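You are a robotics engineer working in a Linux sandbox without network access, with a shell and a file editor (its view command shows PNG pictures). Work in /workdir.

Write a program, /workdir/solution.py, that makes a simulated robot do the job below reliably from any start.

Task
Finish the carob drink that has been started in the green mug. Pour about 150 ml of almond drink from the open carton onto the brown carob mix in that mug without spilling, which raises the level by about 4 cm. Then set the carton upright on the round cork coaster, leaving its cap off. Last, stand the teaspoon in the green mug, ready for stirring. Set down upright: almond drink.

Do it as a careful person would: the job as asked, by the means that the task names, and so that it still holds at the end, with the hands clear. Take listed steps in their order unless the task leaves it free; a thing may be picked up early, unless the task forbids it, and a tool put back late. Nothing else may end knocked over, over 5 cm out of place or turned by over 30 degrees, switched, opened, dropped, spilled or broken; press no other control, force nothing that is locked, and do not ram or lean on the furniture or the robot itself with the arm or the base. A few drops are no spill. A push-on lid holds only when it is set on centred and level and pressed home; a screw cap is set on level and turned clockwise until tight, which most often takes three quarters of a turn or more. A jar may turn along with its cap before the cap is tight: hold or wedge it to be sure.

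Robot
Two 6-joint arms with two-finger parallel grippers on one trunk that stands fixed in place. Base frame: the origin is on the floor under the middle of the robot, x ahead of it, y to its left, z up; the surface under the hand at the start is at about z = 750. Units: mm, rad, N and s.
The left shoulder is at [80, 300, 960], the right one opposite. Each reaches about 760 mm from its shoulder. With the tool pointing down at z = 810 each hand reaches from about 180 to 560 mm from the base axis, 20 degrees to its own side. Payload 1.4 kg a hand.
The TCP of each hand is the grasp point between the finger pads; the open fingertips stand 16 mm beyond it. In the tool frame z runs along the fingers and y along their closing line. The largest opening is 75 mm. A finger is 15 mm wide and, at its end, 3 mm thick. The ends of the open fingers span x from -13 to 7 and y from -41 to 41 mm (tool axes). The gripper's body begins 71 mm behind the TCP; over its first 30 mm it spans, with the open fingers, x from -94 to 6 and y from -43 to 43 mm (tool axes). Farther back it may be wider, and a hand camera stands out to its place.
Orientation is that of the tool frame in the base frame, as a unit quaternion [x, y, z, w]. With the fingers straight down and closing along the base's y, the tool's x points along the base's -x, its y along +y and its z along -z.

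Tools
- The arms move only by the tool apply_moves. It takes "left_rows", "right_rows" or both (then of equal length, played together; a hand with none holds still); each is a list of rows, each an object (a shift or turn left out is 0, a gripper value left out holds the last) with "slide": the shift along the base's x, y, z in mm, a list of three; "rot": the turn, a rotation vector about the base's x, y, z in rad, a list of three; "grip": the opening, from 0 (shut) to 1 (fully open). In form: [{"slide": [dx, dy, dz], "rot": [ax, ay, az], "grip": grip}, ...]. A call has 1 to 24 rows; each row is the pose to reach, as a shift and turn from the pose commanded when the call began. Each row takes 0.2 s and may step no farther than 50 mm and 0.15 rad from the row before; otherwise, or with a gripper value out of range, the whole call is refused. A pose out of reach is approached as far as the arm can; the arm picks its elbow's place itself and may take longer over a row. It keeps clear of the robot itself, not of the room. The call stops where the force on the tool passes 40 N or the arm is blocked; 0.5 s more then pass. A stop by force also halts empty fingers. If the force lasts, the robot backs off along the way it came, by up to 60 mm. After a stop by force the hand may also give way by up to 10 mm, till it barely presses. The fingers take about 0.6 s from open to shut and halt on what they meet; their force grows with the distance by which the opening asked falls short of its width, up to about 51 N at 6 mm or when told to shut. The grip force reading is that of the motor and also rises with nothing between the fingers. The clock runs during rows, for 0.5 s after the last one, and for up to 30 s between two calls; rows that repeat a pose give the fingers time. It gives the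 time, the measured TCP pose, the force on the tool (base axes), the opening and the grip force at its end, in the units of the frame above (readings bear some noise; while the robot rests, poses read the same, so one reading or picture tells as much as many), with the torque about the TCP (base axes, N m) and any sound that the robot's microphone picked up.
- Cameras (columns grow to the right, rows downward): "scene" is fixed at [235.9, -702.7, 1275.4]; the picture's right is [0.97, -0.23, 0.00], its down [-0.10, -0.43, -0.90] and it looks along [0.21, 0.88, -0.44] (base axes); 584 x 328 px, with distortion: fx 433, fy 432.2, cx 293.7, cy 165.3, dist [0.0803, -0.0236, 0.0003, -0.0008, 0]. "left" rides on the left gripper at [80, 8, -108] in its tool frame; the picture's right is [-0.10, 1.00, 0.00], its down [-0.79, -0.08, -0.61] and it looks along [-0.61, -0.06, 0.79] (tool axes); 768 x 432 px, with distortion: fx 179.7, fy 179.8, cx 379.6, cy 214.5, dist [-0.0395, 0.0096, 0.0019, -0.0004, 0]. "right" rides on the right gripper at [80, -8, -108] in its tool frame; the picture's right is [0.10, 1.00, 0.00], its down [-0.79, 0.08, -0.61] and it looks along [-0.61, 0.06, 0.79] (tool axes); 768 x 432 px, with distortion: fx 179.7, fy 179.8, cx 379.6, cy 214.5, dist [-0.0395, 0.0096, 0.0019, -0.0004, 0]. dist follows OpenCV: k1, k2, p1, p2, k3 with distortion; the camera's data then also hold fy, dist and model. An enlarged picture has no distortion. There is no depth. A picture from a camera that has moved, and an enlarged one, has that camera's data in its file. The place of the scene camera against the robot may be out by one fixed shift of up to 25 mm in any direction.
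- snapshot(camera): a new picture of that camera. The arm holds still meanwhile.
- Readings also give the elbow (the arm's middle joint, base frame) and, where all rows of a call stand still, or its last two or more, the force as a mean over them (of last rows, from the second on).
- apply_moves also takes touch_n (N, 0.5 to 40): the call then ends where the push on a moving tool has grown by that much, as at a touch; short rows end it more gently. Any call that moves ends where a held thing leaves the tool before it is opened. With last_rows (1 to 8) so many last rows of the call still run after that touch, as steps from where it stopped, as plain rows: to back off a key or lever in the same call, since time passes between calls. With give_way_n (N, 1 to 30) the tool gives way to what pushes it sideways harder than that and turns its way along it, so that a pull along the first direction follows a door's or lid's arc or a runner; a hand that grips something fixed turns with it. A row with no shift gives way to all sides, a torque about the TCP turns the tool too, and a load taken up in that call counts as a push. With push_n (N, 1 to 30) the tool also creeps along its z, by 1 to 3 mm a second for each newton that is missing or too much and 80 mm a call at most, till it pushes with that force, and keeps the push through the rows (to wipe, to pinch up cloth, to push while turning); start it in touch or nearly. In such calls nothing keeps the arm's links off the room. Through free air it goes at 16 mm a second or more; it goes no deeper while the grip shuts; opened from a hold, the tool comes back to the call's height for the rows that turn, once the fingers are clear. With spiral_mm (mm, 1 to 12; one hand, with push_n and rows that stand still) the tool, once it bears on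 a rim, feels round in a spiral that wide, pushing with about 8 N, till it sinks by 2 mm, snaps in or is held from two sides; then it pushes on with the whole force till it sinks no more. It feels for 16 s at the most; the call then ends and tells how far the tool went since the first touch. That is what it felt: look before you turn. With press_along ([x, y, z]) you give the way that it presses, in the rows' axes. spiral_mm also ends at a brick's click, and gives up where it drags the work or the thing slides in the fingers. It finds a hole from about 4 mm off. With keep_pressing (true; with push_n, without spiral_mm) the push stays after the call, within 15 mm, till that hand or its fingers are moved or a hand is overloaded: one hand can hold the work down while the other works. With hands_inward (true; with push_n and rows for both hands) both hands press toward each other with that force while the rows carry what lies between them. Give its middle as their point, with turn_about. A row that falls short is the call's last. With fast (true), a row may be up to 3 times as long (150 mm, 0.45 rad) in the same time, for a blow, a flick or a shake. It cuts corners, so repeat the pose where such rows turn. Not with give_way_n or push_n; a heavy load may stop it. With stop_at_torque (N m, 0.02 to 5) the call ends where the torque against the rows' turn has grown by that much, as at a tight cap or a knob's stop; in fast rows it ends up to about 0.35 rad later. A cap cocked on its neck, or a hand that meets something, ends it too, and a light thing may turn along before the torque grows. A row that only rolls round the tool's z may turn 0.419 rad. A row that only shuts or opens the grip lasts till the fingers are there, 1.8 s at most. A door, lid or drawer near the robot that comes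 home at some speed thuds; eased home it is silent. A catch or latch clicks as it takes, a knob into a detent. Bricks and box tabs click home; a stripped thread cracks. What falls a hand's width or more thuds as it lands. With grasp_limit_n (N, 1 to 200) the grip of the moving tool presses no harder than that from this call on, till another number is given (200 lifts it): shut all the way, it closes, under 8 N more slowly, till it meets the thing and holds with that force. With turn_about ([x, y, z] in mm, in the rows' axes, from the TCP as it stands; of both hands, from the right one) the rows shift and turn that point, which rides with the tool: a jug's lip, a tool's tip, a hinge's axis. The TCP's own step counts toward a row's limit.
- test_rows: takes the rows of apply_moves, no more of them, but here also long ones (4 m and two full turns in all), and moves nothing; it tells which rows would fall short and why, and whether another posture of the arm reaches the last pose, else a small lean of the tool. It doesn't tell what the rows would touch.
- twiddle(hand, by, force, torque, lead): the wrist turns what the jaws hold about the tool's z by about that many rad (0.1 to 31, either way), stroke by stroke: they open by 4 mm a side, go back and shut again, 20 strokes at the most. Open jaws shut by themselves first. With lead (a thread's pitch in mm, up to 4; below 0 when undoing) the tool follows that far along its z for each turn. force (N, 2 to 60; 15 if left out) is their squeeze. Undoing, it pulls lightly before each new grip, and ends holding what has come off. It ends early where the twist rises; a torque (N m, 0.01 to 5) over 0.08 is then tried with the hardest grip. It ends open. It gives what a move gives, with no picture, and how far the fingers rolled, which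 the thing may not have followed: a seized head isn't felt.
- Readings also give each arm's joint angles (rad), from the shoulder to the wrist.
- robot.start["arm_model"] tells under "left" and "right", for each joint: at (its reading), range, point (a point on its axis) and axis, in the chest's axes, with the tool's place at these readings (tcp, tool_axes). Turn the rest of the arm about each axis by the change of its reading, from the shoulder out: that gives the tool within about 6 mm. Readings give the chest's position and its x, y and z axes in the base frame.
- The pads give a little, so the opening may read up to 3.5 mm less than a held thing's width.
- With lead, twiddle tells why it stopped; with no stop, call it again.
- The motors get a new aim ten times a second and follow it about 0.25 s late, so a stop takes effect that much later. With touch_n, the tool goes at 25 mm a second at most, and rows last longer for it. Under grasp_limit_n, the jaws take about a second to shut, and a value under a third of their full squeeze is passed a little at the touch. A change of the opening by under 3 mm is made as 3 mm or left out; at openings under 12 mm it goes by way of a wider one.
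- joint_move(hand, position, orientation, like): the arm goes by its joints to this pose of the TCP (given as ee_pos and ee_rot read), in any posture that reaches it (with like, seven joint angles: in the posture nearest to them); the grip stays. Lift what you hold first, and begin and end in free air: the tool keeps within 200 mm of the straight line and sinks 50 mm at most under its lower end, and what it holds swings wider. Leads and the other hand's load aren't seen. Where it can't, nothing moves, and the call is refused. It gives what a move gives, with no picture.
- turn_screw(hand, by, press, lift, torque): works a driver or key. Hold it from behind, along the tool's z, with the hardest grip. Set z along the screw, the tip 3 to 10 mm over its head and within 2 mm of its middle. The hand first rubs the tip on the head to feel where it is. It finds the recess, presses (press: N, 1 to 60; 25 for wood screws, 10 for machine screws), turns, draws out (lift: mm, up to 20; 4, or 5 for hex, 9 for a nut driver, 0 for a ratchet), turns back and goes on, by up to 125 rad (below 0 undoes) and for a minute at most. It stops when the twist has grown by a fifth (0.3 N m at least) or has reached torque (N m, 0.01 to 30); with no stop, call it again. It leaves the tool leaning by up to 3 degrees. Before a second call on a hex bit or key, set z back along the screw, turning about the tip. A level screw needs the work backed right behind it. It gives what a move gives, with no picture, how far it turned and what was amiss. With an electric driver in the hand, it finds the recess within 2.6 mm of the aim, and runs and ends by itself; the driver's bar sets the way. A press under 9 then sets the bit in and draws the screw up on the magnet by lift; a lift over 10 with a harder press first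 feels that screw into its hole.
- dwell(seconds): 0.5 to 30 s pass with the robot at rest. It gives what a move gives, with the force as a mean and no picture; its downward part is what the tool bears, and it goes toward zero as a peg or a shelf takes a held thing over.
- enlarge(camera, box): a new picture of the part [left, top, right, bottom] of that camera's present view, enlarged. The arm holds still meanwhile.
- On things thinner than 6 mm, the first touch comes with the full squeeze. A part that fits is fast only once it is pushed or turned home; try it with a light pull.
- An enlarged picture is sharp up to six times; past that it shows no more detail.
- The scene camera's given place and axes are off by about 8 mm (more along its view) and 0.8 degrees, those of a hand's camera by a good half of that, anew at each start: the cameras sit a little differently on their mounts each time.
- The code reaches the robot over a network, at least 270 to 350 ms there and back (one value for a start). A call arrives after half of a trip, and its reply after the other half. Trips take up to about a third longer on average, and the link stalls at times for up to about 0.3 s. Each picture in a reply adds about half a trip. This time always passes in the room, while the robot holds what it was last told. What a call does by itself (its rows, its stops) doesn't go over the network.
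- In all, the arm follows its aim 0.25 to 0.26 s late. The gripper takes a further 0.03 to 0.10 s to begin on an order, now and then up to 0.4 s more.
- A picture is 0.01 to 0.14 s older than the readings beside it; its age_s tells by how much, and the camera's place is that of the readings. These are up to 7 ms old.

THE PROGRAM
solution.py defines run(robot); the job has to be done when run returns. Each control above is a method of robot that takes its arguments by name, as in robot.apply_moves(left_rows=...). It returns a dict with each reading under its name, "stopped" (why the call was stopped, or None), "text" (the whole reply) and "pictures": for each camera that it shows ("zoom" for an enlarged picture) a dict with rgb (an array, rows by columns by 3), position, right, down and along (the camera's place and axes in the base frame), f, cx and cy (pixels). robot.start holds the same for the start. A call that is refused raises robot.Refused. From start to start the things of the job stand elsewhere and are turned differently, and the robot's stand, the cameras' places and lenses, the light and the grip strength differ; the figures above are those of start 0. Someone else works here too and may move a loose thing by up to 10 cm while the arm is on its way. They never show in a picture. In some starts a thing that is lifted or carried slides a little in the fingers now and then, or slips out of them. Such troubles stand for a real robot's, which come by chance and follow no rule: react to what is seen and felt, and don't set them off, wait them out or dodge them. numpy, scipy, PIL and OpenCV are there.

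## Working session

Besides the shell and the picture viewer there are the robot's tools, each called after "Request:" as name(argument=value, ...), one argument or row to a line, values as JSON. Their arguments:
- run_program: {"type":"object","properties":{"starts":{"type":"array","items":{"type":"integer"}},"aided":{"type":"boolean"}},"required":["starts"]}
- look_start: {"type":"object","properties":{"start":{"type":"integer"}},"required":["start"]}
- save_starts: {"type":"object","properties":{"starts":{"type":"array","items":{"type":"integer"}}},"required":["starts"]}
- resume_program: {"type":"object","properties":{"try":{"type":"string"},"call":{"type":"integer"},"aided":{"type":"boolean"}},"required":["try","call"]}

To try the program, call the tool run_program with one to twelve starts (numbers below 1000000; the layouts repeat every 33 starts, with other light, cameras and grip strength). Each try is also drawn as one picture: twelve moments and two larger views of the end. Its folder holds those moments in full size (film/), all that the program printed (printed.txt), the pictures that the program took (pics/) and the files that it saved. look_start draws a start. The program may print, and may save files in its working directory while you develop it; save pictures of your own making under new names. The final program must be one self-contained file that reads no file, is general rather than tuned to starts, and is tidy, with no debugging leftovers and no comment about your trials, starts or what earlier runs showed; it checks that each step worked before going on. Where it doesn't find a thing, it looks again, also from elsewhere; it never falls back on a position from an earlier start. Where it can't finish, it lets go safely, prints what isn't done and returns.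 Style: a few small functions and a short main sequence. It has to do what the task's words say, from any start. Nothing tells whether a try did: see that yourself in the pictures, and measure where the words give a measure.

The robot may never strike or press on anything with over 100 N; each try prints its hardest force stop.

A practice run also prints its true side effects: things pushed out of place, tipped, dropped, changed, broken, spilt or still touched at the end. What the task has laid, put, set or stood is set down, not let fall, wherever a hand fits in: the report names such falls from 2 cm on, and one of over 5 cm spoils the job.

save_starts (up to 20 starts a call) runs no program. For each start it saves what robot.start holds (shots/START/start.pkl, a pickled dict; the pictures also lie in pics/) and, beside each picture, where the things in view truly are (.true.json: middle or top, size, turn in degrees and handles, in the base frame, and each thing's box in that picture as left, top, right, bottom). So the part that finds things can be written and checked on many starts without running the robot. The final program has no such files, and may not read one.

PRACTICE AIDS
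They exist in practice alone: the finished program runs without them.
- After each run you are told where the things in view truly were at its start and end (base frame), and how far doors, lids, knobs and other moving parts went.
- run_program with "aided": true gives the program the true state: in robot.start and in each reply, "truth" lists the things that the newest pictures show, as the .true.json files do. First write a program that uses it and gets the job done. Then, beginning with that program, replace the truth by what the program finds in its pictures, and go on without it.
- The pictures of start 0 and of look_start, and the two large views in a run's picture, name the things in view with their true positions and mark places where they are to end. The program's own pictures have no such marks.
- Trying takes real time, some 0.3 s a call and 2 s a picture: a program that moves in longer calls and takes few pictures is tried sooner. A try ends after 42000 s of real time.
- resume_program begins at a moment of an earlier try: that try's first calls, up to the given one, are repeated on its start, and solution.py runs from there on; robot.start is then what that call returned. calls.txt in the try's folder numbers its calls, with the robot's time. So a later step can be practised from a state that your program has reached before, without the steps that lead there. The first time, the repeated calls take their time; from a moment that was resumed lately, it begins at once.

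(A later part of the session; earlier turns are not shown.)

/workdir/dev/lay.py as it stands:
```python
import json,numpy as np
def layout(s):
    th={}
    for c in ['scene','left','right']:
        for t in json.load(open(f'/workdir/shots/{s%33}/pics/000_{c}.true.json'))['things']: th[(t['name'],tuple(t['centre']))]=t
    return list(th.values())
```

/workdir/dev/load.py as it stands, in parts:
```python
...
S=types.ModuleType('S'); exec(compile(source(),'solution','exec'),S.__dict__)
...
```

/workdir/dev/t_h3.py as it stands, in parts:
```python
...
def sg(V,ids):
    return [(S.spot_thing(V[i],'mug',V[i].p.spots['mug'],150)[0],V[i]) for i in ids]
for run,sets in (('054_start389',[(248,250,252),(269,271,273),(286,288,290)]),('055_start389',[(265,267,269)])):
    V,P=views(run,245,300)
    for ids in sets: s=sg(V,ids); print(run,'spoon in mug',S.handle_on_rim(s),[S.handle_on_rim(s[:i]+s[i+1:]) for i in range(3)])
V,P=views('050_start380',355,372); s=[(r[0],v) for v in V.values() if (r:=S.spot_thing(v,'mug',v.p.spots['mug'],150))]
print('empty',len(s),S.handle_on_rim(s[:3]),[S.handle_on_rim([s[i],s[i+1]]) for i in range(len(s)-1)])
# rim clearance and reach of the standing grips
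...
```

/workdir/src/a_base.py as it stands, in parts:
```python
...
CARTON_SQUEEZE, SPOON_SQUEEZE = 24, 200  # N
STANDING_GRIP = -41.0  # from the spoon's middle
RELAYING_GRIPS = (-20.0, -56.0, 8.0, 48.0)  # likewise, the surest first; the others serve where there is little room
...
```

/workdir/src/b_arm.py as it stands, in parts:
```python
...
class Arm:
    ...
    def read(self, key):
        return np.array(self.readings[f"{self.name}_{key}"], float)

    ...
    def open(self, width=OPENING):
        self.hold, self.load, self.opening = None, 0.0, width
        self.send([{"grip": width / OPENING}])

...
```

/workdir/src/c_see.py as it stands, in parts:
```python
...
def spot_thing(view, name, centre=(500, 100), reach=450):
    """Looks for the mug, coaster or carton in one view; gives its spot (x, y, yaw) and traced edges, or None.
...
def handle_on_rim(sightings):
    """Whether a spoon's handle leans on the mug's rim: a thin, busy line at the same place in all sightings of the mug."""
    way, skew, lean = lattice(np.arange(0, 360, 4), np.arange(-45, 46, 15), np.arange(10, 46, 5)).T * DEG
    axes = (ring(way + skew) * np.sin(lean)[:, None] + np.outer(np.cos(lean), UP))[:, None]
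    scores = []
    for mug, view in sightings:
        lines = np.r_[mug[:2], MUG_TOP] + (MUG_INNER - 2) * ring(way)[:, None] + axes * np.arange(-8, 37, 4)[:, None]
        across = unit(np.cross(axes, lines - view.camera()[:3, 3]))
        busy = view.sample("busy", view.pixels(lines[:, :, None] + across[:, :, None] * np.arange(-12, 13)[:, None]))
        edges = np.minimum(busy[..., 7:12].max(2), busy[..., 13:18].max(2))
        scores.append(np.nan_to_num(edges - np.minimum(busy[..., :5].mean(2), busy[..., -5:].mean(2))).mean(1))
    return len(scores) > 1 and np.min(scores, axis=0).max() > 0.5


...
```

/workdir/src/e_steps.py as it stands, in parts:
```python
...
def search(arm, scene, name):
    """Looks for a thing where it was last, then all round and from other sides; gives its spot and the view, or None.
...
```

```bash
cd /workdir; cat src/d_plan.py src/f_main.py
```

```text
# ---------------------------------------------------------------- planning

# Where to look first
WORK_AREA = np.array([(280, -160, 750), (280, -160, 850), (280, 400, 750), (280, 400, 950), (760, -100, 750),
                      (760, 320, 750), (680, 320, 950)])
USUAL_SPOTS = {"mug": (480, 0), "coaster": (560, 150), "carton": (460, 230), "spoon": (430, -170)}
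SEARCH_SHIFTS = [np.zeros(3), *(160 * ring(np.array([0, 180, 240, 300, 120, 60]) * DEG))]
CARTON_POINTS = lattice(np.linspace(-45, 45, 7), [-30, 30], np.linspace(0, CARTON[2], 28))
SPOON_POINTS = lattice([-60, -20, 20, 60], [0], [0])
HAND_POINTS = np.vstack([lattice(np.linspace(-94, 10, 7), [-58, 58], [-58]), lattice([-40, 7], [-45, 45], [-20]),
                         lattice(np.linspace(-94, 6, 5), [-45, 45], [-75, -100]),
                         lattice([65, 95], [-10, 25], [-122, -94])])


class Scene:
    """The arms and what is known of the things."""

    def __init__(self, robot):
        self.left, self.right = self.arms = [Arm(robot, name) for name in SIDE]
        self.spots = {}  # name: (x, y, yaw) for the things that stand free
        self.handle = np.zeros(2)  # from the mug's axis to its handle; zero while that may be anywhere round it
        self.level = self.goal = None  # of the drink in the mug
        self.weight = USUAL_WEIGHT  # of the carton
        self.wet_tilt = 0.0  # of the carton when the drink last ran
        self.first_view = self.first_hold = None  # of the carton in the fingers

    def other(self, arm):
        return self.right if arm is self.left else self.left

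    def room(self, balls, ignore=()):
        """The least distance of balls (x, y, z, radius) from the table, the robot's platform and the things."""
        x, y, z, radius = balls.T
        gaps = [np.where(z < 930, np.maximum(x - 150, z - 900), np.inf)] + ([] if "table" in ignore else [z - TABLE])
        for name, offset, reach, top in (("mug", 0, MUG_OUTER + 2, MUG_TOP), ("carton", 0, 55, TABLE + SPOUT_TOP + 6),
                                         ("mug", self.handle, MUG_REACH - np.hypot(*self.handle), MUG_TOP - 5)):
            if name in self.spots and name not in ignore:
                gaps.append(np.maximum(apart((x, y), self.spots[name][:2] + offset) - reach, z - top))
        return (np.min(gaps, axis=0) - radius).min()

    def ease(self, arm, poses, load=0.0, ignore=(), fingers=True, slack=0.0):
        """How comfortably the arm takes all these poses, as a joint margin; below zero if it cannot."""
        worst = 0.3
        for T in poses:
            worst = min(worst, arm.margin(T, load))
            if worst < 0:
                break
            balls = arm.body(arm.solve(T))
            worst = min(worst, (self.room(balls if fingers else balls[:-4], ignore) + slack) / 150)
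        return worst


def best(options, what):
    """The option with the greatest merit, without that merit, which comes first in each."""
    option = max(options, key=lambda option: option[0], default=None)
    if option is None:
        raise Trouble(f"no way was found to {what}")
    return option[1:]


def viewpoints(arm, scene, target, azimuth, distance, elevations, swept=None, screen=None):
    """Postures in which the camera has a free view of a target, first those that are nearest to the given place.

    The arm keeps away from the balls that the other arm will sweep through, and looks past those of a screen.
    """
    swept = scene.other(arm).bulk() if swept is None else swept
    screen = swept if screen is None else screen
    changes = lattice(np.arange(-80, 81, 20) * DEG, (np.array(elevations) - elevations[0]) * DEG,
                      [0, -50, 60, 130, 200], [0, -0.22], [0, -0.4, 0.4, -0.75, 0.75], [0, -0.6, 0.6])
    for turned, raised, farther, nod, pan, roll in changes[np.argsort(abs(changes) @ [1.4, 3, 0.006, 1, 1.5, 0.3])]:
        heading, pitch = azimuth + turned + np.pi, elevations[0] * DEG + raised
        eye = target - (distance + farther) * pointing(heading, pitch)[:, 2]
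        R = pointing(heading, pitch, roll) @ turn("x", pan) @ turn("y", 0.11 - nod)
        T = pose(eye - R @ arm.mount[:3, 3], R)
        if arm.margin(T) > 0.08:
            balls, line = arm.body(arm.solve(T)), np.c_[np.linspace(eye, target, 16)[:-4], np.full(12, 15.0)]
            if gap(balls, swept) > 50 and scene.room(balls) > 35 and min(gap(line, screen), scene.room(line)) > 0:
                yield arm.solve(T)


def carton_grip(pitch, askew=0.0):
    """The TCP in the carton's frame when the fingers hold its broad faces from a narrow side, pitched down.

    Fingers that come askew reach only just past the corners.
    """
    pitches = np.array([18, 30, 45, 60, 90]) * DEG
    depth, drop = np.interp(pitch, pitches, [34, 28, 28, 33, 45]), np.interp(pitch, pitches, [72, 66, 52, 44, 40])
    if abs(askew) > 12 * DEG:
        depth = 8 - 16 * np.cos(pitch) + CARTON[1] / 2 * np.sin(abs(askew))
    face = pose([-CARTON[0] / 2, 0, CARTON[2] - drop], turn("z", askew))
    return face @ pose([depth, -np.clip(depth * np.tan(askew), -4, 4), 0], pointing(0, pitch))


def hover(T):
    """T raised until the fingertips are clear of a standing carton's top."""
    return above(T, TABLE + CARTON[2] + 32 - T[2, 3])


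def grip_ease(scene, frame, grip, load=HEAVIEST):
    """How comfortably the left hand comes down over a carton that stands at frame, and bears a load."""
    arm, T = scene.left, frame @ grip
    arm.load_point = place(np.linalg.inv(grip), CARTON_MIDDLE)
    return min(scene.ease(arm, [T, above(T, CARRY_HEIGHT)], load, ["carton"]), arm.margin(hover(T)))


def pouring_grips(scene, spot):
    """The flat grips, fit for pouring, that can be taken on a carton at spot: (merit, frame, grip)."""
    for pitch, flip in itertools.product(POUR_PITCHES, (0, np.pi)):
        frame, grip = standing(spot[0], spot[1], spot[2] + flip), carton_grip(pitch)
        comfort = grip_ease(scene, frame, grip)
        if comfort > 0.05:
            yield min(comfort, 0.15) - 0.5 * (pitch - POUR_PITCHES[0]), frame, grip


def facings(scene, spot):
    """The ways that a carton at spot could face, by how well it can then be gripped for pouring: (merit, yaw)."""
    for change in np.arange(-60, 61, 10) * DEG:
        yaw = bearing(scene.left.shoulder, spot) + change
        comfort = grip_ease(scene, standing(spot[0], spot[1], yaw), carton_grip(POUR_PITCHES[0]))
        yield min(comfort, 0.13) - 0.01 * abs(change), yaw


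def turning_grips(scene, spot):
    """Grips with which a carton at spot can be turned to face a better way: (merit, frame, grip, turn)."""
    x, y, yaw = spot
    facing, = best(facings(scene, spot), "turn the carton")
    for pitch, flip, askew in lattice(np.arange(20, 91, 10), (0, 180), (0, 9, 15, 19, 23)) * DEG:
        wanted = wrap(facing - yaw - flip)
        frame, askew = standing(x, y, yaw + flip), askew * np.sign(wanted)
        comfort = grip_ease(scene, frame, carton_grip(pitch, askew), 0)
        if comfort < 0.04 or abs(wanted) > 120 * DEG:
            continue
        further = np.clip(wanted - askew, -45 * DEG, 45 * DEG)
        grip = carton_grip(pitch, askew)
        if min(grip_ease(scene, frame @ standing(0, 0, further * part, 0), grip, 0) for part in (0.5, 1)) > 0.04:
            yield min(comfort, 0.12) - 0.5 * abs(askew) - 0.03 * abs(wanted), frame, grip, further


def upright(frame):
    """The frame of a carton at carrying height, straightened up about its middle."""
    return standing(*place(frame, CARTON_MIDDLE)[:2], spot_of(frame)[2], TABLE + CARRY_HEIGHT)


def carried(arm, frame, load):
    """The TCP for carrying the carton at a frame, leant forward where its weight would make the wrist droop too far."""
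    T = frame @ arm.hold
    for lean in np.arange(0.02, 0.29, 0.02):
        leant = frame @ pose(CARTON_MIDDLE + CARTON[0] / 2 * lean * UP, turn("y", lean)) @ pose(-CARTON_MIDDLE) @ arm.hold
        if arm.droop(T, load) < MOST_DROOP or arm.margin(leant, load) < 0.02:
            break
        T = leant
    return T


def pour_pose(mug, hold, heading, tilt):
    """The TCP when the carton is tilted so far: as low as may be, and from DRY_TILT on with the lip over the mug."""
    out = ring(np.array(-POUR_SIDE))
    R = turn("z", heading) @ matrix(np.cross(UP, out) * tilt)
    short = np.interp(tilt, [0, 25 * DEG, DRY_TILT], [150, 85, 10])
    lip = np.r_[mug[:2], 0] - short * turn("z", heading) @ out
    carton = pose(lip - R @ (out * SPOUT_RADIUS + SPOUT_TOP * UP), R)
    points = np.vstack([place(carton, CARTON_POINTS), place(carton @ hold, HAND_POINTS)])
    floor = np.interp(np.linalg.norm(points[:, :2] - mug[:2], axis=1), [50, 62, 88, 112],
                      [MUG_TOP + 12, MUG_TOP + 4, MUG_TOP, TABLE + CARRY_HEIGHT])
    return above(carton @ hold, (floor - points[:, 2]).max())


def pour_headings(scene):
    """Headings of the held carton with which it can be tipped over the mug: (merit, heading)."""
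    arm, mug = scene.left, scene.spots["mug"]
    for heading in np.arange(-120, 80, 5) * DEG:
        poses = [pour_pose(mug, arm.hold, heading, tilt) for tilt in np.linspace(LAST_TILT, 0, 7)]
        comfort = min(arm.margin(T, arm.load) for T in poses)
        if comfort > 0:
            droop = max(arm.droop(T, arm.load) for T in poses[:4]) - 0.8 * MOST_DROOP
            yield min(comfort, 0.2) - 2.5 * max(droop, 0) - 0.02 * abs(heading - bearing(arm.shoulder, mug)), heading


def coaster_frames(scene):
    """Poses in which the held carton can be set on the coaster: (merit, frame)."""
    arm, (x, y, _) = scene.left, scene.spots["coaster"]
    for change in np.arange(-90, 91, 10) * DEG:
        frame = standing(x, y, bearing(arm.shoulder, (x, y)) + change, COASTER_TOP)
        comfort = grip_ease(scene, frame, arm.hold, arm.load)
        if comfort > 0.02:
            droop = arm.droop(frame @ arm.hold, arm.load) - MOST_DROOP
            yield min(comfort, 0.2) - 2 * max(droop, 0) - 0.05 * abs(change), frame


def spoon_grip(along, heading, pitch):
    """The TCP in the spoon's frame when the fingertips stand on the table on either side of the handle."""
    R = pointing(heading, pitch)
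    lowest = min(([7, 0, 16], [-8, 0, 16]), key=lambda corner: (R @ corner)[2])
    return pose([along, 0, 0] - R @ lowest, R)


def over_spoon(T):
    """Where the hand waits over a grip T on the spoon; with flat fingers it keeps back, so as to see all of the spoon."""
    return pose(120 * UP - 110 * (T[2, 0] < 0) * T[:3, 2] * [1, 1, 0]) @ T


def spoon_ease(scene, frame, grip, slack=0.0):
    T = frame @ grip
    return scene.ease(scene.right, [above(T, -8), above(T, 60), over_spoon(T)], ignore=["table"], slack=slack)


def standing_grips(scene, spot):
    """Grips on the handle's end with the camera on the bowl's side, fit to stand the spoon up: (merit, frame, grip)."""
    for pitch in np.array([100, 110, 120]) * DEG:
        grip = spoon_grip(STANDING_GRIP, np.pi, pitch)
        comfort = spoon_ease(scene, standing(*spot), grip)
        if comfort > 0.05:
            yield min(comfort, 0.2) - 0.2 * (pitch - 100 * DEG), standing(*spot), grip


def spoon_lays(scene, spot, bare):
    """Frames on the bare table where the spoon would offer a standing grip, or lie nearer the arm: (merit, frame)."""
    shoulder = scene.right.shoulder
    for shift, way in [(0, 0), *lattice([45, 95, 150], np.arange(0, 360, 45) * DEG)]:
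        path = np.r_[spot[:2], 0] + np.outer(np.linspace(min(shift, 30), shift, 25), ring(np.array(way)))
        middle = path[-1]
        nearer = apart(spot, shoulder) - apart(middle, shoulder)
        if nearer < -40 or bare(path).min() < 22:
            continue
        for yaw in np.arange(0, 360, 15) * DEG:
            frame = standing(middle[0], middle[1], yaw)
            room = bare(place(frame, SPOON_POINTS)).min()
            if room > 25:
                offer = max((merit for merit, _, _ in standing_grips(scene, (middle[0], middle[1], yaw))), default=0)
                if offer > 0.11 or nearer > 40:
                    yield offer + min(room, 50) / 500 + (nearer - 1.2 * shift) / 4000, frame


def relaying_grips(scene, spot, bare):
    """Grips with which the spoon can be laid better: (merit, frame, grip, new frame).

    Fingers that come askew turn the spoon as they shut, for which it needs room. The balls round the hand are generous,
    so the grips of last resort are allowed some slack.
    """
    frame, lays = standing(*spot), sorted(spoon_lays(scene, spot, bare), key=lambda lay: -lay[0])
    angles = lattice([0, 180], [48, 60, 75, 90, 105, 120], [0, -15, 15, -30, 30, -42, 42]) * DEG
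    for (rank, along), (heading, pitch, askew) in itertools.product(enumerate(RELAYING_GRIPS), angles):
        grip = spoon_grip(along, heading + askew, pitch)
        comfort, hold = min(spoon_ease(scene, frame, grip, 10 if rank else 0), 0.15), square(grip)
        room = bare(place(frame @ grip @ np.linalg.inv(hold), SPOON_POINTS)).min()
        for merit, lay in lays if comfort > 0.05 and (room > 15 or not askew) else ():
            if spoon_ease(scene, lay, hold) > 0.08:
                yield merit + comfort - rank - 0.2 * abs(askew) - 0.1 * abs(pitch - np.pi / 2), frame, grip, lay
                break


def spoon_in_mug(mug, heading):
    """The spoon's frame when it stands on the bottom of the mug, leaning a little along a heading."""
    R = turn("z", heading) @ turn("y", 10 * DEG) @ turn("z", np.pi) @ turn("y", np.pi / 2)
    return pose(np.r_[mug[:2], TABLE + 9] - 9 * ring(np.array(heading)) - R @ SPOON_TIP, R)


def backed_off(T):
    """T drawn back along the fingers and up, clear of the mug and the spoon in it."""
    return above(T @ pose([0, 0, -60]), 30)


def spoon_headings(scene):
    """Headings with which the held spoon can be lowered into the mug: (merit, heading)."""
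    arm, mug = scene.right, scene.spots["mug"]
    for change in np.arange(-90, 91, 10) * DEG:
        heading = bearing(arm.shoulder, mug) + change
        T = spoon_in_mug(mug, heading) @ arm.hold
        comfort = scene.ease(arm, [T, above(T, 115), backed_off(T)], fingers=False)
        if comfort > 0.03:
            yield comfort - 0.03 * abs(change), heading


# ---------------------------------------------------------------- the job

def put_carton_back(scene):
    """Sets the held carton down where it is, or where it was taken if it would come to stand on the coaster's edge."""
    arm = scene.left
    if route := free_route(scene.right, scene, np.array(PARKED["right"])):
        scene.right.swing(*route)
    correct_hold(scene)
    frame = standing(*spot_of(arm.held_pose()))
    if apart(frame[:2, 3], scene.spots.get("coaster", (0, 0))) < 105:
        frame = arm.taken_at
        lift_carton(scene)
        carry(scene, above(frame, CARRY_HEIGHT))
    set_down(scene, frame)


def let_go(scene):
    """Puts down what the hands hold, opens them and takes them out of the way."""
    left, right = scene.arms
    if left.hold is not None:
        put_carton_back(scene)
    scene.spots.setdefault("carton", np.r_[left.pose()[:2, 3], 0])
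    if left.pose()[2, 3] < TABLE + CARTON[2] + 25:
        leave_carton(scene)
    park(left, scene)
    if right.hold is None:
        right.open(SPOON_OPENING)
    right.move(above(right.pose(), max(TABLE + (120 if right.hold is None else 240) - right.pose()[2, 3], 0)), step=25)
    if right.hold is not None:
        travel(right, scene, right.solve(over_spoon(right.taken_at @ right.hold)))
        lay_spoon(scene, right.taken_at)
    park(right, scene)


def succeeds(robot, scene, action):
    try:
        action(scene)
    except (Trouble, robot.Refused) as trouble:
        print(f"{action.__name__}: {trouble}")
        return False
    return True


def attempt(robot, scene, step, tries=10):
    """Does a step, starting it afresh with empty hands after a trouble; tells whether it got done."""
    for _ in range(tries):
        if succeeds(robot, scene, step):
            return True
        if not any(succeeds(robot, scene, let_go) for _ in range(3)):
            break
    return False


STEPS = {"finding the things": survey, "pouring the almond drink": pour_drink,
         "setting the carton on the coaster": set_carton_on_coaster, "standing the spoon in the mug": stand_spoon}


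def run(robot):
    scene = Scene(robot)
    for done, step in enumerate(STEPS.values()):
        if not attempt(robot, scene, step):
            print("Not done:", ", ".join(list(STEPS)[done:]))
            return
    print(f"Done: the level has risen by {scene.level - scene.goal + RISE:.0f} mm, the carton is on the coaster "
          "and the spoon stands in the mug.")
```

```bash
cd /workdir; cat src/e_steps.py
```

```text
# ---------------------------------------------------------------- moving about and looking

def free_route(arm, scene, q):
    """The postures by which an arm gets to q, lifted over the things where they are in the way; or None."""
    start, lift, other = arm.joints(), np.array([0, -0.35, 0, 0, 0, 0]), scene.other(arm).bulk()

    def clearance(postures):
        return min(min(scene.room(balls), gap(balls, other)) for balls in map(arm.bulk, postures))

    needed = min(clearance([start, q]) - 8, 40)
    for route in ([q], [q + lift, q], [start + lift, q + lift, q], [start + lift, PARKED[arm.name], q + lift, q]):
        if clearance(np.vstack([np.linspace(A, B, 12) for A, B in zip([start] + route, route)])) > needed:
            return route
    return None


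def travel(arm, scene, q):
    route = free_route(arm, scene, q)
    if route is None:
        raise Trouble(f"the {arm.name} arm finds no free way")
    arm.swing(*route)


def park(arm, scene):
    travel(arm, scene, np.array(PARKED[arm.name]))


def survey(scene):
    """Looks at the table with both hands from several postures, to find the things and the arms' own errors."""
    views = []
    for arm in scene.arms:
        T = arm.pose()
        if T[2, 3] < 940:
            raised = pose([T[0, 3] - 10, T[1, 3], 1070], pointing(bearing(arm.shoulder, T[:2, 3]), 1.0))
            arm.move(above(T, 940 - T[2, 3]), raised)
    scene.left.swing(PARKED["left"])
    for arm in (scene.right, scene.left):
        fingers = []
        for q in LOOKOUTS[arm.name]:
            arm.swing(q)
            views.append(arm.look(WORK_AREA))
            if q in LOOKOUTS[arm.name][::3]:
                fingers.append(arm.look(box=[290, 160, 470, 260]))
        arm.tips = find_fingertips(fingers)
        arm.swing(PARKED[arm.name])
    scene.spots = calibrate(scene.arms, views)


def sight(arm, name, centre, reach):
    """Looks for a thing round a centre from where the arm is; gives its spot and the view, or None."""
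    if name == "spoon":
        view = arm.look(around(centre, reach + 60))
        spot = spot_spoon(view, centre, reach)
    else:
        view = arm.look(around(centre, reach + 30, THINGS[name][1]))
        spot, _ = spot_thing(view, name, centre, reach + 70) or (None, None)
    return None if spot is None else (spot, view)


def look_from(arm, scene, *where):
    """Takes a camera to the first of the viewpoints that it can get to; False if there is none."""
    for q in itertools.islice(viewpoints(arm, scene, *where), 25):
        if route := free_route(arm, scene, q):
            arm.swing(*route)
            return True
    return False


def go_and_sight(arm, scene, name, centre, aside, reach=110):
    """Like sight, from a place on the arm's own side of the centre, or turned aside from that."""
    target = np.r_[centre[:2], THINGS[name][1] if name in THINGS else TABLE]
    if look_from(arm, scene, target, bearing(target, arm.shoulder) + aside, 270, (55, 48, 62, 40, 33)):
        return sight(arm, name, target, reach)
    return None


def search(arm, scene, name):
    """Looks for a thing where it was last, then all round and from other sides; gives its spot and the view, or None.

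    Other things can pass for the spoon in a single view, so that has to show in the same place from a second side.
    """
    last = scene.spots.get(name, USUAL_SPOTS[name])[:2]
    for aside, shift in itertools.product((0, 0.8, -0.8), SEARCH_SHIFTS):
        found = first = go_and_sight(arm, scene, name, last + shift[:2], aside)
        if first and name == "spoon":
            found = go_and_sight(arm, scene, name, first[0], 0.5 - aside)
        if found and apart(found[0], first[0]) < 25:
            scene.spots[name] = found[0]
            if name == "mug":
                scene.handle = handle_offset(found[1], found[0])
            return found
    return None


def find(arm, scene, name):
    found = search(arm, scene, name)
    if found is None:
        raise Trouble(f"the {name} was not found")
    return found


# ---------------------------------------------------------------- the carton

def look_at_print(arm):
    """A picture of the held carton's near face, up to the fingers."""
    return arm.look(place(arm.pose(), [[0, -60, 0], [0, 60, 0], [120, -40, -30], [120, 45, -30]]))


def correct_hold(scene):
    """Looks how the carton sits in the fingers and corrects the hold; False after a long slide.

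    An upright carton whose print has gone out of sight has slid all the way down to the table.
    """
    arm, first, frame = scene.left, scene.first_hold, scene.left.held_pose()
    hold = slid_hold(scene.first_view, look_at_print(arm), first)
    if hold is None:
        if frame[2, 2] > np.cos(25 * DEG):
            arm.hold = np.linalg.inv(above(frame, TABLE - frame[2, 3])) @ arm.pose()
        return False
    arm.hold = hold
    return np.linalg.norm((hold - first)[:3, 3]) < 20 and hold[:3, 2] @ first[:3, 2] > np.cos(12 * DEG)


def check_carton(scene):
    if not correct_hold(scene):
        raise Trouble("the carton has slid in the fingers")


def grasp_carton(scene, frame, grip):
    """Comes down over the carton that was seen at frame and grips it; False if it turns out not to be there."""
    arm = scene.left
    travel(arm, scene, arm.solve(above(hover(frame @ grip), 25)))
    arm.move(hover(frame @ grip))
    frame = carton_nearby(arm.look(place(frame, lattice([-60, 45], [-50, 50], [150, 205]))), frame)
    if frame is None:
        return False
    T = frame @ grip
    arm.move(above(hover(T), -10))
    arm.move(above(T, 10), step=20)
    if np.linalg.norm(arm.pose()[:3, 3] - above(T, 10)[:3, 3]) < 15:
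        arm.move(T)
        if arm.shut(frame, CARTON[1] - 7, CARTON[1] + 4, CARTON_SQUEEZE):
            arm.load_point = place(np.linalg.inv(arm.hold), CARTON_MIDDLE)
            scene.first_view, scene.first_hold = look_at_print(arm), arm.hold
            del scene.spots["carton"]
            return True
    leave_carton(scene)
    return False


def leave_carton(scene):
    """Opens the left hand and draws it up and away from the standing carton."""
    arm = scene.left
    if arm.hold is not None:
        scene.spots["carton"] = spot_of(arm.held_pose())
    arm.open()
    arm.move(above(hover(arm.pose()), 20), step=25)


def lift_carton(scene):
    """Raises the carton to be carried. It is first lifted too firmly and then let sag, which shows its weight."""
    arm = scene.left
    frame, firm, slack = standing(*spot_of(arm.held_pose())), 1.05 * scene.weight, 0.8 * scene.weight
    way = arm.line(carried(arm, above(frame, 22), scene.weight), step=5, angle=0.05)
    arm.play([arm.joints()] * 3 + way + way[-1:], [firm / 3, firm * 2 / 3] + [firm] * (1 + len(way)) + [slack])
    arm.move(carried(arm, above(frame, CARRY_HEIGHT), arm.load), step=10, angle=0.06)
    scene.weight = max(arm.load, HEAVIEST / 2)


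def take_carton(scene):
    """Lifts the carton in a grip fit for pouring; where it offers none, it is first turned where it stands."""
    arm = scene.left
    park(scene.right, scene)
    for _ in range(8):
        spot, _ = find(arm, scene, "carton")
        options = list(pouring_grips(scene, spot))
        if not options:
            frame, grip, further = best(turning_grips(scene, spot), "grip the carton")
            if grasp_carton(scene, frame, grip):
                arm.move(arm.held_pose() @ standing(0, 0, further, 0) @ arm.hold, step=10, angle=0.06)
                leave_carton(scene)
        elif grasp_carton(scene, *best(options, "grip the carton")):
            return lift_carton(scene)
    raise Trouble("the carton could not be gripped")


def carry(scene, frame):
    """Carries the carton upright and low over the table to a frame, round the mug where that is in the way."""
    arm, start, mug = scene.left, upright(scene.left.held_pose()), scene.spots["mug"]
    halfway = between(start, frame, 1)
    halfway = halfway[len(halfway) // 2]
    away = ring(bearing(mug, halfway[:2, 3]))
    for route in (*([pose(detour * away) @ halfway] for detour in (0, 30, 60, 100)), [above(start, 100), above(frame, 100)]):
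        frames = [F for A, B in zip([start] + route, route + [frame]) for F in between(A, B, 20, 0.08)]
        cartons = np.vstack([place(F, CARTON_POINTS) for F in frames])
        clear = len(route) > 1 or scene.room(np.c_[cartons, np.zeros(len(cartons))], ["table"]) > 8
        if clear and scene.ease(arm, [F @ arm.hold for F in frames], arm.load) > 0.02:
            return arm.move(*(carried(arm, F, arm.load) for F in frames), angle=0.125)
    raise Trouble("the carton finds no free way")


def set_down(scene, frame):
    """Lowers the carton to a frame, lets the surface take its weight and lets go."""
    arm = scene.left
    T = frame @ arm.hold
    way = arm.line(above(T, min(arm.pose()[2, 3] - T[2, 3], 10)), T, step=8, angle=0.06)
    arm.play(way + way[-1:] * 5, np.linspace(arm.load, 0, 6))
    leave_carton(scene)


def watch_mug(arm, scene):
    """A view of the mug and the room over it, by which its spot is corrected; None if the mug is no longer there."""
    mug = scene.spots["mug"]
    view = arm.look(np.vstack([around(mug, 52, MUG_TOP), np.r_[mug[:2], MUG_TOP + 90]]))
    seen = refine(view, "mug", mug)
    if seen is None:
        return None
    scene.spots["mug"] = seen[0]
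    return view


def tip(scene, heading, end):
    """Changes the carton's tilt to end, briskly where it is so great that the drink may run."""
    arm, poses, axis = scene.left, [], scene.left.held_pose()[:3, 2]
    tilt = np.arctan2(axis @ ring(heading - POUR_SIDE), axis[2])
    while tilt != end or not poses:
        pace = (6.5 if tilt > DRY_TILT else 4.5) * DEG
        tilt = np.clip(end, tilt - pace, tilt + pace)
        T = pour_pose(scene.spots["mug"], arm.hold, heading, tilt)
        poses.append(carried(arm, T @ np.linalg.inv(arm.hold), arm.load) if tilt == 0 else T)
    arm.move(*poses, angle=0.125)


def run_stream(scene, heading):
    """Tips the carton until a full stream runs, and keeps that up until the level is about to reach its goal.

    A thin stream breaks up into stray drops, so the steps are brisk until it is full, and never go back.
    While splashes hide the level it is taken to rise as under a full stream.
    """
    arm, tilt, width = scene.left, DRY_TILT, 0.0
    level = last_seen = scene.level
    tip(scene, heading, tilt)
    check_carton(scene)
    for _ in range(60):
        passed = LOOK_TIME
        most = max((scene.goal - level + 4.5 * (THIN_STREAM - width)) / YIELD, scene.wet_tilt - 7 * DEG - tilt)
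        step = min(np.interp(width, [1.5, 3.65], [4.5, 0]) * DEG, most)
        if step > 0.5 * DEG:
            tilt, passed = tilt + step, LOOK_TIME + STEP_TIME
            if tilt > LAST_TILT:
                return
            arm.move(pour_pose(scene.spots["mug"], arm.hold, heading, tilt))
        view = watch_mug(scene.right, scene)
        if view is None:
            return
        width = max(stream_width(view, scene.spots["mug"]), THIN_STREAM if width else 0.0)
        rate = min(FLOW * width ** 2, 1.2 * FULL_FLOW)
        seen = drink_level(view, scene.spots["mug"], last_seen - 3, level + rate * passed + 10)
        level, last_seen = seen or level + FULL_FLOW * passed, seen or last_seen
        if scene.goal - level < max(rate * AFTERFLOW, SHORTFALL):
            scene.wet_tilt = tilt
            return


def pour_once(scene, heading):
    """Brings the carton beside the mug, lets the drink run if the mug is still there, and rights the carton."""
    arm = scene.left
    carry(scene, pour_pose(scene.spots["mug"], arm.hold, heading, 0) @ np.linalg.inv(arm.hold))
    check_carton(scene)
    if watch_mug(scene.right, scene):
        try:
            run_stream(scene, heading)
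        finally:
            if arm.hold is not None:
                tip(scene, heading, 0)


def get_ready_to_pour(scene):
    """Chooses the way to tip the carton and puts the right camera where it looks into the mug; gives the heading."""
    left, mug = scene.left, scene.spots["mug"]
    heading, = best(pour_headings(scene), "tip the carton over the mug")
    poses = [pour_pose(mug, left.hold, heading, tilt) for tilt in np.linspace(0, LAST_TILT, 6)]
    postures = [left.solve(T) for T in between(left.pose(), poses[0], 80, 0.4) + poses]
    swept = np.vstack([left.bulk(left.aim(q, load)) for q in postures if q is not None for load in (0, left.load)])
    if not look_from(scene.right, scene, np.r_[mug[:2], MUG_TOP - 20], heading - POUR_SIDE, 370, (55, 53, 57), swept):
        raise Trouble("the right camera finds no place to look into the mug from")
    return heading


def read_level(scene):
    """Reads the resting level in the mug, and at the first time sets its goal; False if it is not seen."""
    view = watch_mug(scene.right, scene)
    level = view and drink_level(view, scene.spots["mug"], *((scene.level - 8, 80) if scene.goal else (10, 48)))
    if level:
        scene.level, scene.goal = level, scene.goal or level + RISE
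    return bool(level)


def pour_drink(scene):
    """Pours until the level in the mug has risen by RISE."""
    take_carton(scene)
    for _ in range(6):
        heading = get_ready_to_pour(scene)
        check_carton(scene)
        if read_level(scene) and scene.level < scene.goal - SHORTFALL:
            pour_once(scene, heading)
        if not read_level(scene):
            find(scene.right, scene, "mug")
        elif scene.level >= scene.goal - SHORTFALL:
            return
    raise Trouble("the level in the mug did not come right")


def coaster_near(view, spot):
    """The coaster's spot and edges if enough of its rim shows round the given spot, under the carton; else None."""
    return refine(view, "coaster", spot * [1, 1, 0], share=0.25)


def hover_over_coaster(scene, aside):
    """Carries the carton over the coaster, whose spot the right camera then corrects; goes back if it is not there."""
    left, right = scene.arms
    coaster, waiting = scene.spots["coaster"], upright(left.held_pose())
    frame, = best(coaster_frames(scene), "reach the coaster")
    postures = np.linspace(left.joints(), left.solve(above(frame @ left.hold, CARRY_HEIGHT)), 5)
    bulks = [left.bulk(left.aim(q, left.load)) for q in postures]
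    if not look_from(right, scene, np.r_[coaster[:2], TABLE], bearing(coaster, right.shoulder) + aside, 380,
                     (48, 42, 54, 36, 30), np.vstack(bulks), bulks[-1]):
        return False
    check_carton(scene)
    carry(scene, above(frame, CARRY_HEIGHT))
    check_carton(scene)
    seen = coaster_near(right.look(around(coaster, 80)), coaster)
    if seen:
        scene.spots["coaster"] = seen[0]
    else:
        carry(scene, waiting)
    return bool(seen)


def set_carton_on_coaster(scene):
    """Sets the carton on the coaster and looks that it stands there."""
    left, right = scene.arms
    if left.hold is None:
        search(left, scene, "coaster")
        take_carton(scene)
    if not ("coaster" in scene.spots and hover_over_coaster(scene, 0)):
        find(right, scene, "coaster")
        if not any(hover_over_coaster(scene, aside) for aside in (0, 0.7, -0.7)):
            raise Trouble("the coaster was not seen under the carton")
    coaster = scene.spots["coaster"]
    set_down(scene, standing(*coaster[:2], spot_of(left.held_pose())[2], COASTER_TOP))
    first = right.look(around(coaster, 80))
    park(right, scene)
    carton, second = find(left, scene, "carton")
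    if apart(carton, coaster) > 22 or not (coaster_near(first, coaster) or coaster_near(second, coaster)):
        raise Trouble("the carton did not come to stand on the coaster")


# ---------------------------------------------------------------- the spoon

def touch_down(arm, T):
    """Lowers the fingertips to T and on in small steps, until they press or stall twice; friction alone can stall once."""
    arm.move(above(T, 14), step=20)
    heights, free = [np.inf, arm.pose()[2, 3]], arm.read("force")[2]
    for _ in range(10):
        arm.move(above(T, heights[-1] - T[2, 3] - 5))
        heights.append(arm.pose()[2, 3])
        if heights[-2 if arm.read("force")[2] > free + 7 else -3] - heights[-1] < 2.5:
            return
    raise Trouble("the fingertips did not meet the table")


def grasp_spoon(scene, frame, grip):
    """Picks up the spoon that was seen at frame; False if it turns out not to be there.

    The hand follows a last look, but turns only a little from the grip that was found to be free.
    """
    arm, expected = scene.right, spot_of(frame)
    travel(arm, scene, arm.solve(over_spoon(frame @ grip)))
    spot, _ = sight(arm, "spoon", expected, 30) or (None, None)
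    if spot is None or apart(spot, expected) > 20 or abs(turned := wrap(spot[2] - expected[2])) > 0.35:
        return False
    T = standing(*spot) @ grip
    T[:3, :3] = turn("z", np.clip(turned, -0.1, 0.1) - turned) @ T[:3, :3]
    touch_down(arm, T)
    frame = above(standing(*spot), (arm.pose() - T)[2, 3])
    gripped = arm.shut(frame, 0.8, 13 if grip[0, 3] < SPOON_NECK else 40, SPOON_SQUEEZE)
    if not gripped:
        arm.open(SPOON_OPENING)
    arm.move(above(arm.pose(), 35), step=15)
    return gripped


def lay_spoon(scene, frame):
    """Carries the spoon to a frame, low where nothing is in the way, lays it on the table and draws the hand up."""
    arm = scene.right
    T = frame @ arm.hold
    if free_route(arm, scene, arm.solve(above(T, 35))) is None:
        arm.move(over_spoon(arm.taken_at @ arm.hold))
    travel(arm, scene, arm.solve(above(T, 35)))
    touch_down(arm, T)
    arm.open(SPOON_OPENING)
    arm.move(over_spoon(T), step=25)
    scene.spots["spoon"] = spot_of(frame)


def take_spoon(scene):
    """Lifts the spoon in a grip fit to stand it up; False if it is not seen on the table.

    Where it offers no such grip, it is first laid another way round.
    """
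    arm = scene.right
    find(arm, scene, "mug")
    arm.open(SPOON_OPENING)
    for _ in range(8):
        spot, view = search(arm, scene, "spoon") or (None, None)
        if spot is None:
            return False
        options = list(standing_grips(scene, spot))
        if not options:
            frame, grip, lay = best(relaying_grips(scene, spot, bare_table(view, spot)), "grip the spoon")
            if grasp_spoon(scene, frame, grip):
                lay_spoon(scene, lay)
            else:
                arm.move(over_spoon(frame @ grip))
        else:
            frame, grip = best(options, "grip the spoon")
            gripped = grasp_spoon(scene, frame, grip)
            arm.move(over_spoon(frame @ grip))
            if gripped:
                return True
    raise Trouble("the spoon could not be gripped")


def aim_spoon(scene, aside):
    """Brings the spoon's tip over the mug, watched by the left camera.

    Gives the TCP's pose with the spoon standing, and a view of the mug still empty; None if the mug is not seen there.
    """
    left, right = scene.arms
    mug, _ = find(left, scene, "mug")
    heading, = best(spoon_headings(scene), "bring the spoon over the mug")
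    T = spoon_in_mug(mug, heading) @ right.hold
    swept = np.vstack([right.body(q) for q in np.linspace(right.joints(), right.solve(above(T, 115)), 5)])
    if not look_from(left, scene, np.r_[mug[:2], MUG_TOP + 20], heading + np.pi / 2 + aside, 330, (30, 38, 46), swept):
        return None
    travel(right, scene, right.solve(above(T, 165)))
    empty = left.look(around(mug, 80, MUG_TOP + 100))
    right.move(above(T, 115))
    view = left.look(around(mug, 80, MUG_TOP + 100))
    if refine(view, "mug", mug) is None:
        right.move(above(T, 165))
        return None
    bowl = newcomer(empty, view, mug)
    if len(bowl) < 40:
        raise Trouble("the spoon is not seen over the mug")
    miss = bowl[np.argsort(bowl[:, 2])[:15]].mean(0) - place(right.held_pose(), SPOON_TIP)
    if np.linalg.norm(miss) > 28:
        raise Trouble("the spoon has slid in the fingers")
    return pose(-miss * [1, 1, 0.5]) @ T, empty


def spoon_is_in_mug(scene):
    """Looks at the mug from three sides for the spoon's handle."""
    sightings = [go_and_sight(scene.right, scene, "mug", scene.spots["mug"], aside, 45) for aside in (0.7, -0.7, 0)]
    return handle_on_rim([found for found in sightings if found])


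def stand_spoon(scene):
    """Stands the spoon in the mug, bowl down, and looks that it is there."""
    left, right = scene.arms
    park(left, scene)
    if not take_spoon(scene):
        if not spoon_is_in_mug(scene):
            raise Trouble("the spoon was not found")
        print("The spoon is in the mug already; it may have fallen in.")
        return park(right, scene)
    aimed = aim_spoon(scene, 0) or aim_spoon(scene, -0.4) or aim_spoon(scene, 0.4)
    if aimed is None:
        raise Trouble("the mug was not seen under the spoon")
    T, empty = aimed
    right.move(above(T, 100), above(T, 15), step=15)
    right.move(T)
    right.open(35)
    right.move(backed_off(T), above(backed_off(T), 80), step=20)
    park(right, scene)
    if len(newcomer(empty, left.look(box=empty.box), scene.spots["mug"])) < 40:
        raise Trouble("the spoon is not seen in the mug")
    park(left, scene)
```

```bash
cd /workdir/dev; python3 - <<'E'
s=open('t_h3.py').read()
s=s.replace("return [(S.spot_thing(V[i],'mug',V[i].p.spots['mug'],150)[0],V[i]) for i in ids]","return [(r[0],V[i]) for i in ids if i in V and (r:=S.spot_thing(V[i],'mug',V[i].p.spots['mug'],150))]")
s=s.replace("[S.handle_on_rim(s[:i]+s[i+1:]) for i in range(3)])","len(s))")
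s=s.replace("for ids in sets: s=sg(V,ids); print(","for ids in sets:\n        s=sg(V,ids)\n        if s: print(")
open('t_h3.py','w').write(s)
E
cat load.py; timeout 560 python3 t_h3.py
```

```text
import glob,pickle,sys,types,numpy as np
sys.path.insert(0,'/workdir/dev')
def source(extra=''): return ''.join(open(f).read() for f in sorted(glob.glob('/workdir/src/[a-y]_*.py')))+extra
S=types.ModuleType('S'); exec(compile(source(),'solution','exec'),S.__dict__)
from lay import layout
def truth_spots(truth):
    d={t['name']:t for t in truth}; o={}
    if 'mug' in d:
        t=d['mug']; a=np.radians(t['yaw']); o['mug']=np.array([t['centre'][0]-18.5*np.cos(a),t['centre'][1]-18.5*np.sin(a),0])
    if 'coaster' in d: o['coaster']=np.array(d['coaster']['centre'][:2]+[0.])
    if 'almond drink carton' in d: t=d['almond drink carton']; o['carton']=np.array(t['centre'][:2]+[np.radians(t['yaw'])])
    if 'teaspoon' in d: t=d['teaspoon']; o['spoon']=np.array(t['centre'][:2]+[np.radians(t['yaw'])])
    return o
def old_views(run):
    s=int(run.split('start')[1]); log=pickle.load(open(run+'/log.pkl','rb'))
    st=pickle.load(open(f'/workdir/shots/{s%33}/start.pkl','rb')); rb=types.SimpleNamespace(start=st)
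    arms={h:S.Arm(rb,h) for h in S.SIDE}; V=[]; tr={}
    for e in log:
        a=arms[e['cam']]; a.readings.update(e['r']); v=S.View(a,e['pic']); v.tag=e['tag']; V.append(v)
        for t in e['truth'] or []: tr[t['name']]=t
    return arms,V,truth_spots(tr.values())
def arms_from(state,start):
    st=pickle.load(open(state,'rb')); arms={}
    for n in S.SIDE:
        a=S.Arm.__new__(S.Arm); a.name,a.side,a.readings,a.tips,a.load,a.load_point=n,S.SIDE[n],dict(start),None,0,np.zeros(3); a.__dict__.update(st['arms'][n]); arms[n]=a
    return arms,st['stands']
def replay(run,state):
    log=pickle.load(open(run+'/log.pkl','rb')); arms,stands=arms_from(state,log[0][2]); V={}; clock=0
    for i,(n,kw,r) in enumerate(log):
        clock=r.get('clock',clock)
        for a in arms.values(): a.readings.update({k:v for k,v in r.items() if k!='pictures'})
        if n=='enlarge' and kw['camera'] in arms:
            v=V[i]=S.View(arms[kw['camera']],r['pictures']['zoom']); v.clock=clock; v.truth=r.get('truth'); v.joints={h:a.joints() for h,a in arms.items()}
    return arms,stands,V
def plot(series,path='/workdir/dev/m.png',size=(500,1200)):
    import cv2
    im=np.full(size+(3,),255,np.uint8); X=np.concatenate([s[0] for s in series]); Y=np.concatenate([s[1] for s in series]); x0,x1,y0,y1=X.min(),X.max(),np.nanmin(Y),np.nanmax(Y)
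    f=lambda x,y:np.c_[40+(x-x0)/(x1-x0)*(size[1]-60),size[0]-25-(y-y0)/(y1-y0)*(size[0]-40)].astype(np.int32)
    for x in np.linspace(x0,x1,11): p=f(np.array([x]),np.array([y0]))[0]; cv2.line(im,(p[0],0),tuple(p),(220,220,220)); cv2.putText(im,f'{x:.3g}',(p[0]-10,size[0]-8),0,0.4,(0,0,0))
    for y in np.linspace(y0,y1,6): p=f(np.array([x0]),np.array([y]))[0]; cv2.line(im,(size[1],p[1]),tuple(p),(220,220,220)); cv2.putText(im,f'{y:.3g}',(0,p[1]),0,0.4,(0,0,0))
    for k,(x,y) in enumerate(series):
        c=cv2.applyColorMap(np.uint8([[255*k/max(len(series)-1,1)]]),cv2.COLORMAP_JET)[0,0]*0.8; ok=~np.isnan(y); cv2.polylines(im,[f(x[ok],y[ok])],False,c.tolist(),1,cv2.LINE_AA)
    if path: cv2.imwrite(path,im)
    return im
def world(s):
    st=pickle.load(open(f'/workdir/shots/{s%33}/start.pkl','rb')); rb=types.SimpleNamespace(start=st,Refused=Exception)
    sc=S.Scene(rb); sc.spots=truth_spots(layout(s))
    return sc
def views(run,lo=0,hi=10**9):
    import glob
    run=glob.glob(f'/workdir/runs/{run}*')[0]; log=pickle.load(open(run+'/log.pkl','rb')); states,marks,base=pickle.load(open(run+'/states.pkl','rb'))
    st=pickle.loads(states[max(states)]) if states else marks[max(marks)]; read=dict(log[0][2]); V={}; P={}; truth={}
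    for i,(n,kw,r) in enumerate(log,base):
        read.update({k:v for k,v in r.items() if k!='pictures'})
        for t in r.get('truth') or []: truth[t['name']]=t
        if not lo<=i<=hi or i not in marks: continue
        arms={}
        for h in S.SIDE:
            a=S.Arm.__new__(S.Arm); a.opening=S.OPENING; a.__dict__.update(st['arms'][h]); a.readings=dict(read); a.__dict__.update({k:v for k,v in marks[i]['arms'][h].items() if v is not None or k!='white'}); arms[h]=a
        P[i]=types.SimpleNamespace(name=n,kw=kw,r=r,arms=arms,spots=marks[i]['spots'],truth=dict(truth),true=truth_spots(truth.values()))
        if n=='enlarge' and kw['camera'] in arms: V[i]=S.View(arms[kw['camera']],r['pictures']['zoom']); V[i].p=P[i]
    return V,P
054_start389 spoon in mug 0.8 3
054_start389 spoon in mug 0.85 3
054_start389 spoon in mug 0.71 2
055_start389 spoon in mug 0.65 2
empty 4 0.37 [0.44, 0.5, 0.37]
-48 100 pitch in mug 20 lowest finger over rim 14 worst merits [0.16 0.16 0.16 0.16]
-48 110 pitch in mug 30 lowest finger over rim 15 worst merits [0.18 0.19 0.19 0.19]
-48 120 pitch in mug 40 lowest finger over rim 17 worst merits [0.11 0.15 0.19 0.2 ]
-41 100 pitch in mug 20 lowest finger over rim 7 worst merits [0.12 0.12 0.12 0.12]
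-41 110 pitch in mug 30 lowest finger over rim 8 worst merits [0.17 0.17 0.17 0.17]
-41 120 pitch in mug 40 lowest finger over rim 10 worst merits [0.12 0.2  0.2  0.2 ]
```

```bash
cd /workdir; sed -i 's/np.min(scores, axis=0).max() > 0.5$/np.min(scores, axis=0).max() > 0.58/' src/c_see.py; sed -i 's/^STANDING_GRIP = -41.0/STANDING_GRIP = -44.0/' src/a_base.py; grep -n "0.58\|^STANDING" src/*.py
cat > dev/lint.py <<'E'
import ast,builtins,re,sys,symtable
src=open(sys.argv[1]).read(); tree=ast.parse(src)
top=symtable.symtable(src,'s','exec'); defined={s.get_name() for s in top.get_symbols() if s.is_assigned() or s.is_imported() or s.is_namespace()}
def walk(t):
    for s in t.get_symbols():
        if s.is_referenced() and s.is_global() and s.get_name() not in defined and not hasattr(builtins,s.get_name()): print('undefined',s.get_name(),'in',t.get_name())
    if t.get_type()=='function':
        used={s.get_name() for s in t.get_symbols() if s.is_referenced()}
        def frees(c): return set(c.get_frees() if c.get_type()=='function' else ())|set().union(*[frees(d) for d in c.get_children()])
        for c in t.get_children(): used|=frees(c)
        for s in t.get_symbols():
            if s.is_local() and s.get_name() not in used and s.get_name() not in('_','self') and not s.get_name().startswith('.'): print('unused local',s.get_name(),'in',t.get_name())
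    for c in t.get_children(): walk(c)
walk(top)
for n in sorted(defined):
    if len(re.findall(r'\b'+n+r'\b',src))<2: print('unused',n)
for c in [n for n in tree.body if isinstance(n,ast.ClassDef)]:
    for f in c.body:
        if isinstance(f,ast.FunctionDef) and not re.search(r'\.'+f.name+r'\b',src) and f.name!='__init__': print('unused method',f.name)
for i,l in enumerate(src.split('\n'),1):
    if len(l)>125: print('long',i,len(l))
print('lines',src.count('\n'), 'prints',src.count('print('),'open(',len(re.findall(r'(?<![\.\w])open\(',src)))
E
cat src/[a-y]_*.py > solution.py; python3 dev/lint.py solution.py; cat dev/mk.sh; cat dev/harness.py
```

```text
src/a_base.py:40:STANDING_GRIP = -44.0  # from the spoon's middle
src/c_see.py:218:    return np.r_[centre, angle] if score > 0.58 else None
src/c_see.py:334:    return len(scores) > 1 and np.min(scores, axis=0).max() > 0.58
unused local q in levers
unused local step in line
unused local angle in line
unused local i in genexpr
unused local eye in handle_offset
unused local slack in gather
unused local errors in residuals
unused local cameras in residuals
unused local frames in residuals
unused local spots in calibrate
unused local robot in __init__
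unused local scene in spoon_is_in_mug
lines 1627 prints 7 open( 1
#!/bin/bash
cd /workdir; cat src/[a-y]_*.py dev/harness.py > solution.py; python3 -m py_compile solution.py && echo built

import pickle, os, traceback
np.set_printoptions(precision=0, suppress=True, linewidth=200)
NAMES = {'carton': 'almond drink carton', 'mug': 'mug', 'coaster': 'coaster', 'spoon': 'teaspoon'}
REC = None
def say(*a, key=False):
    line = ' '.join([f'[{REC.n()}]'] + [str(x) for x in a]); REC.lines.append(line)
    if key: print(line[:260])
class Rec:
    def __init__(s, robot, base=0):
        s._r = robot; s.start = robot.start; s.Refused = robot.Refused; s.log = [('start', {}, robot.start)]; s.truth = {}; s._t(robot.start); s.base = base; s.lines = []; s.states = {}; s.scene = None; s.marks = {}
    def n(s): return s.base + len(s.log) - 1
    def _t(s, r):
        for t in r.get('truth') or []: s.truth[t['name']] = t
    def __getattr__(s, n):
        def f(**kw):
            if s.scene: s.marks[s.n() + 1] = snapshot_state(s.scene)
            r = getattr(s._r, n)(**kw); s.log.append((n, kw, r)); s._t(r)
            if r.get('stopped'): say('!! stopped', r['stopped'][:75], key=s.base == 0)
            for k in r:
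                if 'reach' in k or 'short' in k or 'sound' in k or 'hear' in k: say('!!', k, r[k], key=True)
            return r
        return f
    def save(s):
        open('trace.txt', 'w').write('\n'.join(s.lines) + '\n'); pickle.dump((s.states, s.marks, s.base), open('states.pkl', 'wb'))
        if type(s._r).__name__ != 'Replay': pickle.dump(s.log, open('log.pkl', 'wb'))
def true_spot(name):
    t = REC.truth.get(NAMES[name])
    if t is None: return None
    a = np.radians(t['yaw']); c = np.array(t['centre'][:2])
    return np.r_[c - (18.5 * np.array([np.cos(a), np.sin(a)]) if name == 'mug' else 0), a]
def versus(name, spot):
    t = true_spot(name)
    if t is None or spot is None: return ''
    return f'err {(spot - t)[:2]}' + (f' {np.degrees(wrap(spot[2] - t[2], np.pi if name == "carton" else 2 * np.pi)):.0f}deg' if name in ('carton', 'spoon') else '')
def held(arm, name):
    t = REC.truth.get(NAMES[name])
    if arm.hold is None: return ''
    E = arm.held_pose(); o = f'tilt {np.degrees(np.arccos(E[2, 2])):.1f} load {arm.load:.1f} w {arm.read("grip_width"):.1f}'
    if t is None: return o
    d = t['centre'] - place(E, [0, 0, 101.5 if name == 'carton' else 7])
    return o + f' | true-est own {d @ E[:3, :3]} tilt {t["tilt"]}'
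def snapshot_state(scene):
    return dict(spots=dict(scene.spots), rest={k: v for k, v in scene.__dict__.items() if k not in ('left', 'right', 'arms', 'spots', 'first_view')}, arms={a.name: {k: v for k, v in a.__dict__.items() if k not in ('robot', 'readings') and not isinstance(v, View)} for a in scene.arms})
def traced(name, after=None, key=False, state=False):
    f = globals()[name]
    def g(*a, **k):
        if state: say('>', name, f't={REC.log[-1][2].get("clock", "")}')
        try: r = f(*a, **k)
        except Trouble as e: say(name, 'raised', e); raise
        if after: say(name, after(r, *a, **k), key=key)
        return r
    g.__name__ = name; globals()[name] = g
    for k, v in STEPS.items():
        if v is f: STEPS[k] = g
exec(open('/workdir/dev/traces.py').read())
_Scene = Scene
class Scene(_Scene):
    def __init__(s, robot):
        _Scene.__init__(s, robot); REC.scene = s
_run = run
def run(robot):
    global REC
    REC = Rec(robot)
    try:
        if robot.start['clock'] > 1 and open('/workdir/dev/resume.txt').read().startswith('-'):
            number, call, code = open('/workdir/dev/resume.txt').read().split(None, 2); REC.base = int(call)
            REC.start = pickle.load(open(f'/workdir/shots/{number[1:]}/start.pkl', 'rb')); scene = Scene(REC)
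            for a in scene.arms: a.readings = dict(robot.start)
            exec(code, globals(), dict(scene=scene, robot=REC))
        elif robot.start['clock'] > 1:
            name, call, *code = open('/workdir/dev/resume.txt').read().split(None, 2); REC.base = int(call)
            states, marks, _ = pickle.load(open(f'/workdir/runs/{name}/states.pkl', 'rb')); st = marks[int(call) + 1]
            if states:
                old = pickle.loads(states[max(k for k in states if k <= int(call))]); old['spots'] = st['spots']
                for n in SIDE: old['arms'][n].update(st['arms'][n])
                st = old
            scene = _Scene.__new__(Scene); scene.__dict__.update({'weight': USUAL_WEIGHT, 'wet_tilt': 0.0, 'handle': np.zeros(2), **st['rest']}); scene.spots = st['spots']; scene.arms = []
            for n in SIDE:
                a = Arm.__new__(Arm); a.opening = OPENING; a.narrowest = 0.8; a.__dict__.update(st['arms'][n]); a.robot, a.readings = REC, dict(robot.start); scene.arms.append(a)
            scene.left, scene.right = scene.arms; REC.scene = scene
            exec(code[0], globals(), dict(scene=scene, robot=REC))
        else: _run(REC)
    except Exception: print(traceback.format_exc()[-400:])
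    finally: REC.save()
```

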